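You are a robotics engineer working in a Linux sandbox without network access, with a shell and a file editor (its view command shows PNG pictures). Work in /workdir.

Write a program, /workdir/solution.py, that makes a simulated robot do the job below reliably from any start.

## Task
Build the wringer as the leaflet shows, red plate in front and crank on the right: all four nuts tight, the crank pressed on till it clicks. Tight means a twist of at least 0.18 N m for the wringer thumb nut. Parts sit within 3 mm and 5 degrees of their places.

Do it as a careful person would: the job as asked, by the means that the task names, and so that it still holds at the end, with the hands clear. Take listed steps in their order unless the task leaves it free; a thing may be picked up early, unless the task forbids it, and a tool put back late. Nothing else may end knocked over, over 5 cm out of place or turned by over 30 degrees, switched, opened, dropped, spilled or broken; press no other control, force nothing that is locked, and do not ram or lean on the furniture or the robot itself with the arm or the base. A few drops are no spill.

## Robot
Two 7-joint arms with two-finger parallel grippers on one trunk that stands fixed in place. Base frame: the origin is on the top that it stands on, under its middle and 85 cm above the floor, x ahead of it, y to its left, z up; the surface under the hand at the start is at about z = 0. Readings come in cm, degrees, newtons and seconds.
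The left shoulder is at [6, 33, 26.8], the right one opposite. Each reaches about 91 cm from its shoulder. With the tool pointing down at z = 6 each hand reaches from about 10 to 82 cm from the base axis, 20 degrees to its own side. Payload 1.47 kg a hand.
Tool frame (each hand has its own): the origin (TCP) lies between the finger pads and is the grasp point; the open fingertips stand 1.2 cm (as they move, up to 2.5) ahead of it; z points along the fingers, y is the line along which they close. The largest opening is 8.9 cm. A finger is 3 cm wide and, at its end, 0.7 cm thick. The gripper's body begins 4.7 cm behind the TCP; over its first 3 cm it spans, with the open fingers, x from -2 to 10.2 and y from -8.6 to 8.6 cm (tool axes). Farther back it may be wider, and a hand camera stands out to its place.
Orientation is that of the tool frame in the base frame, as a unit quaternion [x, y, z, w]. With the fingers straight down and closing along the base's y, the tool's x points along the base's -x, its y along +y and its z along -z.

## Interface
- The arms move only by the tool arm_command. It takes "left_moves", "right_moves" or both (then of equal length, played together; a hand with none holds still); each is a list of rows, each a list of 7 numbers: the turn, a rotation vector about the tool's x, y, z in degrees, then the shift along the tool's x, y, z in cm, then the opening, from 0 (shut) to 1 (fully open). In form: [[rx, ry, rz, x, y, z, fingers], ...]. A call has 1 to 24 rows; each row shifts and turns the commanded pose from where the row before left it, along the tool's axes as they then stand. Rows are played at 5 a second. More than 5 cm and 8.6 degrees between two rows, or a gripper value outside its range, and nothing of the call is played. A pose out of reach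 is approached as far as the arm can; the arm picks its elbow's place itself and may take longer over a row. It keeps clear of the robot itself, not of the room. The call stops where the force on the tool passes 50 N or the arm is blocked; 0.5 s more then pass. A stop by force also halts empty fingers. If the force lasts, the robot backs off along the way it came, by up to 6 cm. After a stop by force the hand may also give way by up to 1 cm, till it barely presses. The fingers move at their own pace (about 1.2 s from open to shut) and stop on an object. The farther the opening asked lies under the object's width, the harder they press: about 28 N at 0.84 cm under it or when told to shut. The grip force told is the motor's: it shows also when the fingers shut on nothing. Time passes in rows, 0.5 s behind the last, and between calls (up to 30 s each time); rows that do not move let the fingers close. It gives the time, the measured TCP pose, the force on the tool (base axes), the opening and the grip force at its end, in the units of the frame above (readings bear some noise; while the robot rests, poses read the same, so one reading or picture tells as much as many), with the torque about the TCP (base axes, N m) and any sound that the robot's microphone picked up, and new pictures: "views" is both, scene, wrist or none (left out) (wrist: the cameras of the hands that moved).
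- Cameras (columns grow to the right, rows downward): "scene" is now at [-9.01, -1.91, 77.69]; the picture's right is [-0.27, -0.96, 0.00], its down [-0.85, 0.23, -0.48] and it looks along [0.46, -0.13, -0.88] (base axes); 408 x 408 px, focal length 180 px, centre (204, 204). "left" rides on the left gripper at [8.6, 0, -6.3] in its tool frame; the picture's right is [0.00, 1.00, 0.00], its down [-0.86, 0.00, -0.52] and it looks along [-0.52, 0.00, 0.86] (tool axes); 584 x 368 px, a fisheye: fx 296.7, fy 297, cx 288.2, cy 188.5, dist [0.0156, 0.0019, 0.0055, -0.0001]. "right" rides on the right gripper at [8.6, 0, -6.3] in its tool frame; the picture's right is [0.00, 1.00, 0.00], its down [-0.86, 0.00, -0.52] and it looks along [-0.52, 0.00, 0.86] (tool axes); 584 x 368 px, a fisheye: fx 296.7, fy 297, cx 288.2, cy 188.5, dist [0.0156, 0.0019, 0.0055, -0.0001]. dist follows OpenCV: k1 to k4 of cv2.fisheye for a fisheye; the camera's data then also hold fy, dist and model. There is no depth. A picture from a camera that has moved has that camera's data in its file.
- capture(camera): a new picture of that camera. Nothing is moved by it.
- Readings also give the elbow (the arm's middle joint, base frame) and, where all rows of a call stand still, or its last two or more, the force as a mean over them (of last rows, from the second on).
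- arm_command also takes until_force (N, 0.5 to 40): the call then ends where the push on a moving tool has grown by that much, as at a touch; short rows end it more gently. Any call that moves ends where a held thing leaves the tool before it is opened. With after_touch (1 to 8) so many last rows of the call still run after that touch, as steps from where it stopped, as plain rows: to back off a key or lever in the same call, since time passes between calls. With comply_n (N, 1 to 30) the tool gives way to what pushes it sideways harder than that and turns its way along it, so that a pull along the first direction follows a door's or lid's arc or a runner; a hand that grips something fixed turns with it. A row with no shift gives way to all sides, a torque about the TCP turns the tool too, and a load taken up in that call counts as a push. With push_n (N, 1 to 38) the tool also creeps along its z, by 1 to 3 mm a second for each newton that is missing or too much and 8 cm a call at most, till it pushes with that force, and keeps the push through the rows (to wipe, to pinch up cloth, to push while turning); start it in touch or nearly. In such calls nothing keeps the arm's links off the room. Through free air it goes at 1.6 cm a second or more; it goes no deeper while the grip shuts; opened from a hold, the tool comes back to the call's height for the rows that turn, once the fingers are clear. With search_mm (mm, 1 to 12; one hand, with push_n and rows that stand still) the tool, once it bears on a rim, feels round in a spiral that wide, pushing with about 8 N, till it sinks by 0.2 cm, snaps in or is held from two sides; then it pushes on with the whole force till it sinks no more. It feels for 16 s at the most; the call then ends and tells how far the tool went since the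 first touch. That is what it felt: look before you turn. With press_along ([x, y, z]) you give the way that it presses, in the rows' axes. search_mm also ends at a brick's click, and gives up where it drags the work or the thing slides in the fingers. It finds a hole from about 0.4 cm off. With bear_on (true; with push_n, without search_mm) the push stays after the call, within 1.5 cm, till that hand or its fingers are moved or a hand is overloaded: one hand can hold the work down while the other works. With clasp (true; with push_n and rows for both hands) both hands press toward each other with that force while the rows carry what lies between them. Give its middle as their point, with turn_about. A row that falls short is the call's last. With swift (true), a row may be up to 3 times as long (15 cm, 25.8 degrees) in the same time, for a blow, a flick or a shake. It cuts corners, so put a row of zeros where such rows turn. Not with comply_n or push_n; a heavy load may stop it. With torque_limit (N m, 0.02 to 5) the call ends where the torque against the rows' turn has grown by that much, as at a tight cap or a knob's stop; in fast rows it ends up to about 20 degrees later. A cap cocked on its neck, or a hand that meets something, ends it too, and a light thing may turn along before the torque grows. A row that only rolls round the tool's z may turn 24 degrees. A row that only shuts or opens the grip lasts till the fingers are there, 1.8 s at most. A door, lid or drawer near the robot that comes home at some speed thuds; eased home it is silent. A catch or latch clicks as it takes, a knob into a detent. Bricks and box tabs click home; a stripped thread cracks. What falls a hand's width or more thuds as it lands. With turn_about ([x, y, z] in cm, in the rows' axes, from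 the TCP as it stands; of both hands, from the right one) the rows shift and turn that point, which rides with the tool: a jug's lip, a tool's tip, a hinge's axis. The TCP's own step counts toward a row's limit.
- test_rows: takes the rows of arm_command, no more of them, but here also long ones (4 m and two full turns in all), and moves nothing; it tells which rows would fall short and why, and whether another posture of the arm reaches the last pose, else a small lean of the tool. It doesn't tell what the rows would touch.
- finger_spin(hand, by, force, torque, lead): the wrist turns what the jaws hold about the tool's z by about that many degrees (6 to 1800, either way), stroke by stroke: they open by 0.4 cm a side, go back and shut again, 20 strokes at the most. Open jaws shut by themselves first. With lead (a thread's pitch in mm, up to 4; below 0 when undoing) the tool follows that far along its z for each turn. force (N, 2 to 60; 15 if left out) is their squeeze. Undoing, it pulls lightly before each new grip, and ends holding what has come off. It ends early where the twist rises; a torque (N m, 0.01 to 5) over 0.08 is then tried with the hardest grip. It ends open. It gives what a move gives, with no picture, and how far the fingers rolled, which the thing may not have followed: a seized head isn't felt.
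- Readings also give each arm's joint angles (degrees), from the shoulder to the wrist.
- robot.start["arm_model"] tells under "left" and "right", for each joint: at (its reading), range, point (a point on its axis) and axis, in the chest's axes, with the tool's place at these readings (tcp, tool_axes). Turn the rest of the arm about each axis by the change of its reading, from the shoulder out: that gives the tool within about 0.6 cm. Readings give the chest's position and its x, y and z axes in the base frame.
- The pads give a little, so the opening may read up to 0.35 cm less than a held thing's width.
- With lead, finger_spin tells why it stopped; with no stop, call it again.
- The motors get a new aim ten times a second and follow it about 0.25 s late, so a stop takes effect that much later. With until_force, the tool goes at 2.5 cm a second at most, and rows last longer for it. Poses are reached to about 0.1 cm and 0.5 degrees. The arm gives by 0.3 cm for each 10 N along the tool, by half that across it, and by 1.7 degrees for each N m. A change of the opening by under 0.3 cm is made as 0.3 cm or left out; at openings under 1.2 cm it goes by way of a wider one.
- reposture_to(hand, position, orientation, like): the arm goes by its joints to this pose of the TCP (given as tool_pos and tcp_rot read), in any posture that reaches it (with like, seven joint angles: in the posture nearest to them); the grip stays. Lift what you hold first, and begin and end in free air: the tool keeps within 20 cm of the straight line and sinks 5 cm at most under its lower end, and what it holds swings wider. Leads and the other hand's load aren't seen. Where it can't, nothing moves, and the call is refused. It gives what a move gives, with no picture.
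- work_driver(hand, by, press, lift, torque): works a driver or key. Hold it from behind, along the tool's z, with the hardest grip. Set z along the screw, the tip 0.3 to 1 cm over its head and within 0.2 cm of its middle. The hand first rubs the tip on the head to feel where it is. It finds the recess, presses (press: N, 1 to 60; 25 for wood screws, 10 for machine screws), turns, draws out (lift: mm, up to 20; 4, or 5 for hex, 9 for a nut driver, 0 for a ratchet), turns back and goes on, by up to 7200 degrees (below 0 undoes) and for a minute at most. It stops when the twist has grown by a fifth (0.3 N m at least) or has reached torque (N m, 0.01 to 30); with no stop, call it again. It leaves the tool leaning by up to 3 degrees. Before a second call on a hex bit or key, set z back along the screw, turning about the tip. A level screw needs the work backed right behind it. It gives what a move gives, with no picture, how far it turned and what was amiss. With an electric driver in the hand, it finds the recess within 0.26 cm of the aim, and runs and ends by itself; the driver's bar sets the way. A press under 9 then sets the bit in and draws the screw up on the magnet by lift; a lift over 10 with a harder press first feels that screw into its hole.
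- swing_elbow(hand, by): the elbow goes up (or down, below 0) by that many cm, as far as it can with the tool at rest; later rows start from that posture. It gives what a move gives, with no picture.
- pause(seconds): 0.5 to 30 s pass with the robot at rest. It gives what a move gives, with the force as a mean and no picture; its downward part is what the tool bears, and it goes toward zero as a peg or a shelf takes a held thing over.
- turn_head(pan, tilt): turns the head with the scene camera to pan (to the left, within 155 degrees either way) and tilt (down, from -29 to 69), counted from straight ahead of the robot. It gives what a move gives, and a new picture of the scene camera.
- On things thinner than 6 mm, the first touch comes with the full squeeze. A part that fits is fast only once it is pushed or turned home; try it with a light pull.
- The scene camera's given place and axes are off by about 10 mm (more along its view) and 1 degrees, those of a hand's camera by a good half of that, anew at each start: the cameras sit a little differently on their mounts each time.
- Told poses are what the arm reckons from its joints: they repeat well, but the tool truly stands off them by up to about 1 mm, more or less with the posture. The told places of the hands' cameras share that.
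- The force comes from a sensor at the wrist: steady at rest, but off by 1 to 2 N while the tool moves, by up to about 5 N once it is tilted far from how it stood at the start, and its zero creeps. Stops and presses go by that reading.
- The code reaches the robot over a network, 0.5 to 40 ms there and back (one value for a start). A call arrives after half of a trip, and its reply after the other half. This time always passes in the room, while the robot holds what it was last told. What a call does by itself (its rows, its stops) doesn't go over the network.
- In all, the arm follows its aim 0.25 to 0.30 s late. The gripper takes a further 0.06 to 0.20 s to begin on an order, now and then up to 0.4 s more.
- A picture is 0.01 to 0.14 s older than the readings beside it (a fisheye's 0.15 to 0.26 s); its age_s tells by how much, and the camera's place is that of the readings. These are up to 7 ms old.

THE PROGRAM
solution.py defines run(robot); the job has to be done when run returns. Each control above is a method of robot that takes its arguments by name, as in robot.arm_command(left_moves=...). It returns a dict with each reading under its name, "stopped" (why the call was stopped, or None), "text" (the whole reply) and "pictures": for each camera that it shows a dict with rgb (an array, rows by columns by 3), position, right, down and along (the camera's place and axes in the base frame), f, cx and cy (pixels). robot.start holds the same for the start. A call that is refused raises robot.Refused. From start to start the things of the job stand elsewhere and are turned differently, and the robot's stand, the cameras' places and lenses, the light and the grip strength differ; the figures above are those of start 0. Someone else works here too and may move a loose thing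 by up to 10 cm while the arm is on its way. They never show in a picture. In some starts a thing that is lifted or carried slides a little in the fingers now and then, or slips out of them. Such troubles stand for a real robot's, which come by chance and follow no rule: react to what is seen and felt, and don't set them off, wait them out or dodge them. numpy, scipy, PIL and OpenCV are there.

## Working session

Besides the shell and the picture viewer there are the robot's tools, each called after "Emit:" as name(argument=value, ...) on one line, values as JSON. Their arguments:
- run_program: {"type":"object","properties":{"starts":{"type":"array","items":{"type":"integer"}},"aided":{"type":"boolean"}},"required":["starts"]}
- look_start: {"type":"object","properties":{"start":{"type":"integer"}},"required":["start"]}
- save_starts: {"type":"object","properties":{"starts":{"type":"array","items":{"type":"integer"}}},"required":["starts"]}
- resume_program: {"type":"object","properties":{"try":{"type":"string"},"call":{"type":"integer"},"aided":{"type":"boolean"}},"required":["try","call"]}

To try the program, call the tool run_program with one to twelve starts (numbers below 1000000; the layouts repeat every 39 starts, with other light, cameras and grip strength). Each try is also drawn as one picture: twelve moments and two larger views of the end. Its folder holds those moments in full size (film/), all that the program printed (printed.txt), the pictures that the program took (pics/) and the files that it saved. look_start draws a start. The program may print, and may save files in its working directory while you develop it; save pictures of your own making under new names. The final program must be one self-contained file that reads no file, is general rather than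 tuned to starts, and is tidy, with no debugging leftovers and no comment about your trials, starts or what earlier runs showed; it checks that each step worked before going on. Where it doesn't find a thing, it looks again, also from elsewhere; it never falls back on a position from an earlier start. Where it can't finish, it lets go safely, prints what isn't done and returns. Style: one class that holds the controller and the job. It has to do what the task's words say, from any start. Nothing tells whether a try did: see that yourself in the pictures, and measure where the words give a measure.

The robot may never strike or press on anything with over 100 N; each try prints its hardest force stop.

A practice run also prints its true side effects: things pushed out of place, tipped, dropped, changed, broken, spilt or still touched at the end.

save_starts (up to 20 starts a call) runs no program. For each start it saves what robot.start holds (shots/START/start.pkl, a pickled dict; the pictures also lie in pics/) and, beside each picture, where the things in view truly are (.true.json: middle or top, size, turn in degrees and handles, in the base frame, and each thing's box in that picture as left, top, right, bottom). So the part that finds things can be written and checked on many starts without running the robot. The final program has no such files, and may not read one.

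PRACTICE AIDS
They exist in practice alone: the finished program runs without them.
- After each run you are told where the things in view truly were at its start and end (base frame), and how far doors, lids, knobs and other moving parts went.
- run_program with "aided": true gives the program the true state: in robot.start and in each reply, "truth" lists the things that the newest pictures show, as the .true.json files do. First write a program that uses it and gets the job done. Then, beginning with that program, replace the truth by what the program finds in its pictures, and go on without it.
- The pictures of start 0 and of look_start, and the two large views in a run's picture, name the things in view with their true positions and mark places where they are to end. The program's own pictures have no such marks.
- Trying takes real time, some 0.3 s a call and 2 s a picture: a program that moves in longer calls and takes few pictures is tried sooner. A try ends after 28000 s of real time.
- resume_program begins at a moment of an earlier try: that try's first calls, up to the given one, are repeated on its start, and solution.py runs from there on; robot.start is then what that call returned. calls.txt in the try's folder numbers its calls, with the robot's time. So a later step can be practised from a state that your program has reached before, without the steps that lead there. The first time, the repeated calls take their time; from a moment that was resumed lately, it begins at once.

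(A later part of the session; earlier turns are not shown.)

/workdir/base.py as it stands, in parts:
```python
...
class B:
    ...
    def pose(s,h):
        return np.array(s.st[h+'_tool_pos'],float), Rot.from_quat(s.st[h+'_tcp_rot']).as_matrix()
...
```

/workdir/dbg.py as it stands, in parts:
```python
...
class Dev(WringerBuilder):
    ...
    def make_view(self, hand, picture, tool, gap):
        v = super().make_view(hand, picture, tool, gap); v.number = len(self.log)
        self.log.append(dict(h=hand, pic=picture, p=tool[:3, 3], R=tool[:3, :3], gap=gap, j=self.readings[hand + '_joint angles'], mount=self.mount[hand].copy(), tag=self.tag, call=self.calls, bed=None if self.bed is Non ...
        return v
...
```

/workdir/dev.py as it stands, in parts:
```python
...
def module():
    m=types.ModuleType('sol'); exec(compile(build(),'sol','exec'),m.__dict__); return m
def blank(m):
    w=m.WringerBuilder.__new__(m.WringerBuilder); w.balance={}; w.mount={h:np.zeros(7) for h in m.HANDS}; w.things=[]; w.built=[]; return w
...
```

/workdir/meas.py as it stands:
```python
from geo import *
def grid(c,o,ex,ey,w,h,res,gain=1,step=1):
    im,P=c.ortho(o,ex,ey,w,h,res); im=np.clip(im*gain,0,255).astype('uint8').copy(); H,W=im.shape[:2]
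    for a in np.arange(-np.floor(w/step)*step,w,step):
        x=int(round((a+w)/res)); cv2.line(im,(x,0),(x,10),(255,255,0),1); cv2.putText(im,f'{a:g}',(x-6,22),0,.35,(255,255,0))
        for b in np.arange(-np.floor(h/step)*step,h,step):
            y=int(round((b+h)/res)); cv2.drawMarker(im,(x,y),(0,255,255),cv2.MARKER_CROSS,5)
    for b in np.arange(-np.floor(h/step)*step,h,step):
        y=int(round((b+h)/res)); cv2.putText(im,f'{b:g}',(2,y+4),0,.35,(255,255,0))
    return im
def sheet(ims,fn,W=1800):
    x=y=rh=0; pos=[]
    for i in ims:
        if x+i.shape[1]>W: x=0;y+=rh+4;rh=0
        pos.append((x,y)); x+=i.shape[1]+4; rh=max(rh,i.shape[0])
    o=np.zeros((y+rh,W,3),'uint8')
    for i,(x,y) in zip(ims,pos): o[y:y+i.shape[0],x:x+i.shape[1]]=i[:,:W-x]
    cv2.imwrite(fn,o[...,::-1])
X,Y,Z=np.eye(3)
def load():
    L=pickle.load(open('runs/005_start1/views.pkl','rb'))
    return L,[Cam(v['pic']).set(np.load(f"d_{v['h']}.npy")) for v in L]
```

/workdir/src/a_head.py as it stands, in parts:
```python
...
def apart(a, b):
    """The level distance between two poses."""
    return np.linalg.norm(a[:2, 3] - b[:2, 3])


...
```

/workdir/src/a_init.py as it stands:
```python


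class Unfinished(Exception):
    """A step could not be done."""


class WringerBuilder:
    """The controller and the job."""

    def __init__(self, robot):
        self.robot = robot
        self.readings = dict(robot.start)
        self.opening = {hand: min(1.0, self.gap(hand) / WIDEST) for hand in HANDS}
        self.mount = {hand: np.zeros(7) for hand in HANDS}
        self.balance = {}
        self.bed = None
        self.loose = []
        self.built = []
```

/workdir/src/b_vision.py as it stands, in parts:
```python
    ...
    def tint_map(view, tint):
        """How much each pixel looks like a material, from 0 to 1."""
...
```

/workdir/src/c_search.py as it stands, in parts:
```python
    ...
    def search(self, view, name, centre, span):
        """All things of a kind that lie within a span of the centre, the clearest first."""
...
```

```bash
cd /workdir && cat > t5.py <<'EOF'
# offline search check over the survey pictures of several starts
from dev import *
import json,time
m=module(); F=m.frame
NAMES={'wringer bed':'bed','bearing block':'block','blue spring':'spring','pressure plate':'plate','black roller':'black roller','cream roller':'cream roller','white drip pan':'pan','wringer bridge':'bridge','wringer thumb nut':'nut'}
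def load(run):
    L=pickle.load(open(f'runs/{run}/views.pkl','rb')); w=blank(m)
    for v in L: w.mount[v['h']]=v['mount']
    vs=[]
    for v in L:
        T=F(v['p']);T[:3,:3]=v['R']; vs.append(w.make_view(v['h'],v['pic'],T,v['gap']))
    return w,vs,L
if __name__=='__main__':
  for s in sys.argv[1:]:
    w,vs,L=load(s); print('=====',s,w.balance)
    for n in m.SHAPES:
        if 'hole' in n: continue
        cl=[]
        for i,v in enumerate(vs):
            c=v.eye+v.axes[:,2]*(-v.eye[2]/v.axes[2,2])
            for f in w.search(v,n,c,25):
                for k in cl:
                    if m.apart(k[0][1].pose,f.pose)<1.5: k.append((i,f));break
                else: cl.append([(i,f)])
        cl.sort(key=lambda k:-len(k))
        out=[]
        for k in cl:
            P=np.array([f.pose[:3,3] for i,f in k]); 
            out.append(f"{np.median(P,0).round(2)} n{len(k)} sd{np.abs(P-np.median(P,0)).max(0).round(2)} e{np.min([f.edges for i,f in k]):.2f}/{np.max([f.edges for i,f in k]):.2f} t{np.min([f.tint for i,f in k]):.2f}" if len(k)>2 else f"({P[0][0]:.0f},{P[0][1]:.0f} n{len(k)} e{k[0][1].edges:.2f})")
        print(n,' '.join(out))
EOF
(python t5.py 008_start2 > /tmp/a.txt &  python t5.py 008_start21 > /tmp/b.txt; wait); cat /tmp/a.txt /tmp/b.txt | cut -c1-900
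```

```text
===== 008_start2 {'left': array([0.787, 0.991, 1.222], dtype=float32), 'right': array([0.924, 0.991, 1.085], dtype=float32)}
bed [31.99 -8.45 -0.  ] n5 sd[0.08 0.06 0.01] e0.79/0.92 t0.73
pan [ 42.98 -42.72   0.4 ] n10 sd[0.12 0.1  0.  ] e0.95/1.00 t0.82 [ 34.96 -35.72   0.4 ] n4 sd[1.82 0.15 0.  ] e0.58/0.74 t0.81 [ 34.76 -32.31   0.4 ] n3 sd[0.84 0.96 0.  ] e0.54/0.60 t0.92 [ 37.52 -33.34   0.4 ] n3 sd[0.55 0.18 0.  ] e0.70/0.84 t0.52 (32,-32 n2 e0.59) (57,-5 n2 e0.62) (38,-36 n2 e0.53) (39,39 n1 e0.50) (58,3 n1 e0.78) (29,33 n1 e0.59) (23,27 n1 e0.54) (40,-43 n1 e0.76) (43,-36 n1 e0.61) (57,-17 n1 e0.68)
block [43.55 30.79  0.4 ] n9 sd[0.03 0.02 0.  ] e0.79/1.00 t0.73 [ 43.48 -52.71   0.4 ] n9 sd[0.03 0.07 0.  ] e0.84/1.00 t0.84 [49.03 30.82  0.4 ] n8 sd[0.06 0.02 0.  ] e0.88/1.00 t0.74 [ 48.97 -52.7    0.4 ] n8 sd[0.03 0.04 0.  ] e0.89/1.00 t0.88 [ 46.25 -50.08   0.4 ] n3 sd[0.09 0.1  0.  ] e0.57/0.71 t0.50 [ 46.25 -55.31   0.4 ] n3 sd[0.1  0.05 0.  ] e0.53/0.63 t0.50
black roller [36.11 11.87  2.51] n4 sd[0.55 0.81 0.  ] e0.56/0.72 t0.92 [36.71  9.75  2.11] n3 sd[0.12 0.71 0.4 ] e0.51/0.70 t0.86 (26,-70 n2 e0.67) (13,50 n1 e0.53) (35,11 n1 e0.57) (33,13 n1 e0.52) (8,51 n1 e0.56) (38,-70 n1 e0.57) (32,-70 n1 e0.53) (21,-70 n1 e0.60) (9,-70 n1 e0.68) (38,10 n1 e0.75) (38,14 n1 e0.58) (43,9 n1 e0.69)
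cream roller [ 35.89 -34.49   2.51] n10 sd[0.99 0.17 0.  ] e0.64/0.98 t0.77 (41,-44 n1 e0.52) (61,-30 n1 e0.67) (34,-35 n1 e0.74) (44,-41 n1 e0.66) (56,-0 n1 e0.54) (31,-34 n1 e0.51) (56,-19 n1 e0.52)
plate [37.77 30.76  0.4 ] n9 sd[0.02 0.02 0.  ] e0.83/0.98 t0.95 [ 37.67 -52.71   0.4 ] n9 sd[0.03 0.06 0.  ] e0.83/1.00 t1.00 [  9.89 -35.24   0.  ] n5 sd[0.22 0.1  0.  ] e0.53/0.64 t0.98 [ 10.07 -30.64   0.  ] n5 sd[0.23 0.16 0.4 ] e0.55/0.59 t1.00 [  5.95 -28.36   0.  ] n3 sd[0.23 0.03 0.  ] e0.53/0.58 t1.00 (10,35 n2 e0.55) (10,31 n2 e0.51) (26,25 n2 e0.57) (25,21 n1 e0.91) (33,-36 n1 e0.59) (6,-38 n1 e0.61) (27,-52 n1 e0.51)
spring [31.59 33.23  0.4 ] n9 sd[0.04 0.04 0.  ] e0.80/1.00 t0.94 [ 31.5  -50.01   0.4 ] n9 sd[0.07 0.07 0.  ] e0.82/0.98 t0.91 [ 31.51 -55.2    0.4 ] n9 sd[0.06 0.08 0.  ] e0.81/0.98 t0.97 [24.4  41.25 -0.  ] n7 sd[0.13 0.05 0.  ] e0.73/1.00 t0.88 (12,54 n1 e0.70)
bridge [36.62 20.75  0.4 ] n9 sd[0.04 0.06 0.02] e0.85/0.96 t0.88 (40,21 n2 e0.54)
nut [25.09 33.38  0.4 ] n9 sd[0.04 0.05 0.  ] e0.88/0.95 t0.89 [25.12 27.7   0.4 ] n9 sd[0.05 0.05 0.  ] e0.86/0.96 t0.90 [ 24.95 -55.41   0.4 ] n9 sd[0.06 0.06 0.  ] e0.94/1.00 t0.88 [ 24.95 -49.7    0.4 ] n9 sd[0.08 0.03 0.  ] e0.90/1.00 t0.86 (10,37 n1 e0.55)
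crank [ 29.67 -39.99   1.52] n10 sd[0.22 0.06 0.  ] e0.81/0.94 t0.74
===== 008_start21 {'left': array([0.963, 0.993, 1.044], dtype=float32), 'right': array([0.997, 1.007, 0.997], dtype=float32)}
bed [ 32.29 -13.07   0.  ] n5 sd[0.01 0.09 0.  ] e0.82/0.92 t0.79
pan [ 42.99 -47.69   0.4 ] n9 sd[0.2  0.06 0.  ] e0.93/1.00 t0.66 [ 35.95 -38.34   0.4 ] n3 sd[1.24 0.67 0.  ] e0.51/0.63 t0.44 [ 32.6  -38.26   0.4 ] n3 sd[1.06 0.17 0.  ] e0.51/0.62 t0.43 (58,-2 n2 e0.70) (37,-37 n2 e0.54) (34,-37 n2 e0.50) (39,-48 n2 e0.67) (40,-48 n2 e0.75) (57,-11 n2 e0.67) (49,2 n1 e0.60) (36,26 n1 e0.56) (41,34 n1 e0.51) (64,4 n1 e0.88) (37,-41 n1 e0.78) (57,-7 n1 e0.57) (57,-5 n1 e0.54) (57,-22 n1 e0.56)
block [43.52 25.82  0.4 ] n9 sd[0.02 0.03 0.  ] e0.71/0.96 t0.72 [49.04 25.82  0.4 ] n9 sd[0.01 0.03 0.  ] e0.73/0.99 t0.77 [ 43.47 -57.67   0.4 ] n9 sd[0.02 0.05 0.  ] e0.87/1.00 t0.87 [ 48.97 -57.68   0.4 ] n8 sd[0.01 0.05 0.  ] e0.85/0.98 t0.91 [ 46.27 -55.03   0.4 ] n3 sd[0.02 0.02 0.  ] e0.51/0.68 t0.50 [ 46.26 -60.29   0.4 ] n3 sd[0.05 0.05 0.  ] e0.52/0.60 t0.50 (46,28 n2 e0.54)
black roller [36.56  7.53  2.51] n7 sd[1.02 1.24 0.  ] e0.51/0.90 t0.88 (34,7 n2 e0.58) (40,-43 n1 e0.54) (17,-75 n1 e0.58) (14,-75 n1 e0.53) (38,-36 n1 e0.57) (39,8 n1 e0.70) (35,-36 n1 e0.52)
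cream roller [ 43.74 -48.87   2.51] n4 sd[1.55 0.07 0.  ] e0.54/0.61 t0.92 (36,-39 n2 e0.86) (60,5 n1 e1.00) (39,33 n1 e0.51) (42,-47 n1 e0.53) (41,-49 n1 e0.50) (37,-49 n1 e0.54) (34,-39 n1 e0.73) (32,-39 n1 e0.59) (29,-39 n1 e0.54) (57,-35 n1 e0.52) (56,-24 n1 e0.63)
plate [37.71 25.83  0.4 ] n9 sd[0.07 0.05 0.  ] e0.77/0.99 t1.00 [ 37.67 -57.66   0.4 ] n9 sd[0.05 0.06 0.  ] e0.84/1.00 t1.00 (31,-58 n1 e0.53) (29,-62 n1 e0.52) (6,-38 n1 e0.69) (10,-35 n1 e0.61) (46,-62 n1 e0.51) (10,-31 n1 e0.53)
spring [31.49 28.31  0.4 ] n9 sd[0.06 0.03 0.  ] e0.76/0.96 t1.00 [31.49 23.11  0.4 ] n9 sd[0.08 0.04 0.  ] e0.76/1.00 t1.00 [ 31.5  -54.96   0.4 ] n9 sd[0.05 0.06 0.  ] e0.85/1.00 t0.95 [ 31.49 -60.15   0.4 ] n8 sd[0.05 0.05 0.  ] e0.82/0.98 t0.93
bridge [36.54 15.79  0.4 ] n10 sd[0.07 0.03 0.01] e0.79/0.94 t0.97 (40,16 n1 e0.53)
nut [24.96 22.81  0.4 ] n9 sd[0.03 0.03 0.  ] e0.84/1.00 t0.85 [24.95 28.53  0.4 ] n9 sd[0.04 0.03 0.  ] e0.87/0.96 t0.85 [ 24.95 -60.35   0.4 ] n9 sd[0.03 0.04 0.  ] e0.94/1.00 t0.90 [ 24.97 -54.65   0.4 ] n8 sd[0.04 0.05 0.  ] e0.94/1.00 t0.86 (43,30 n1 e0.51) (38,-60 n1 e0.53) (38,-55 n1 e0.58) (10,-38 n1 e0.57)
crank [ 29.7  -44.94   1.52] n9 sd[0.04 0.08 0.  ] e0.72/0.93 t0.77
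```

```bash
cd /workdir && cat > t6.py <<'EOF'
from t5 import *
ims=[]
for s,idx,t in (('008_start2',(0,2,4,6,8),'black'),('008_start21',(9,11,13,15,17),'cream'),('008_start10',(0,2,4,6,8),'black')):
    w,vs,L=load(s)
    for i in idx:
        v=vs[i]; a=np.clip(v.image,0,255).astype('uint8')[::-1,::-1]; b=np.repeat((w.tint_map(v,t)*255).astype('uint8')[::-1,::-1,None],3,2)
        ims.append(cv2.resize(np.vstack([a,b]),None,fx=.66,fy=.66,interpolation=cv2.INTER_AREA))
sheet(ims,'v/a.png',1950)
EOF
python t6.py
```

```text
(no output)
```

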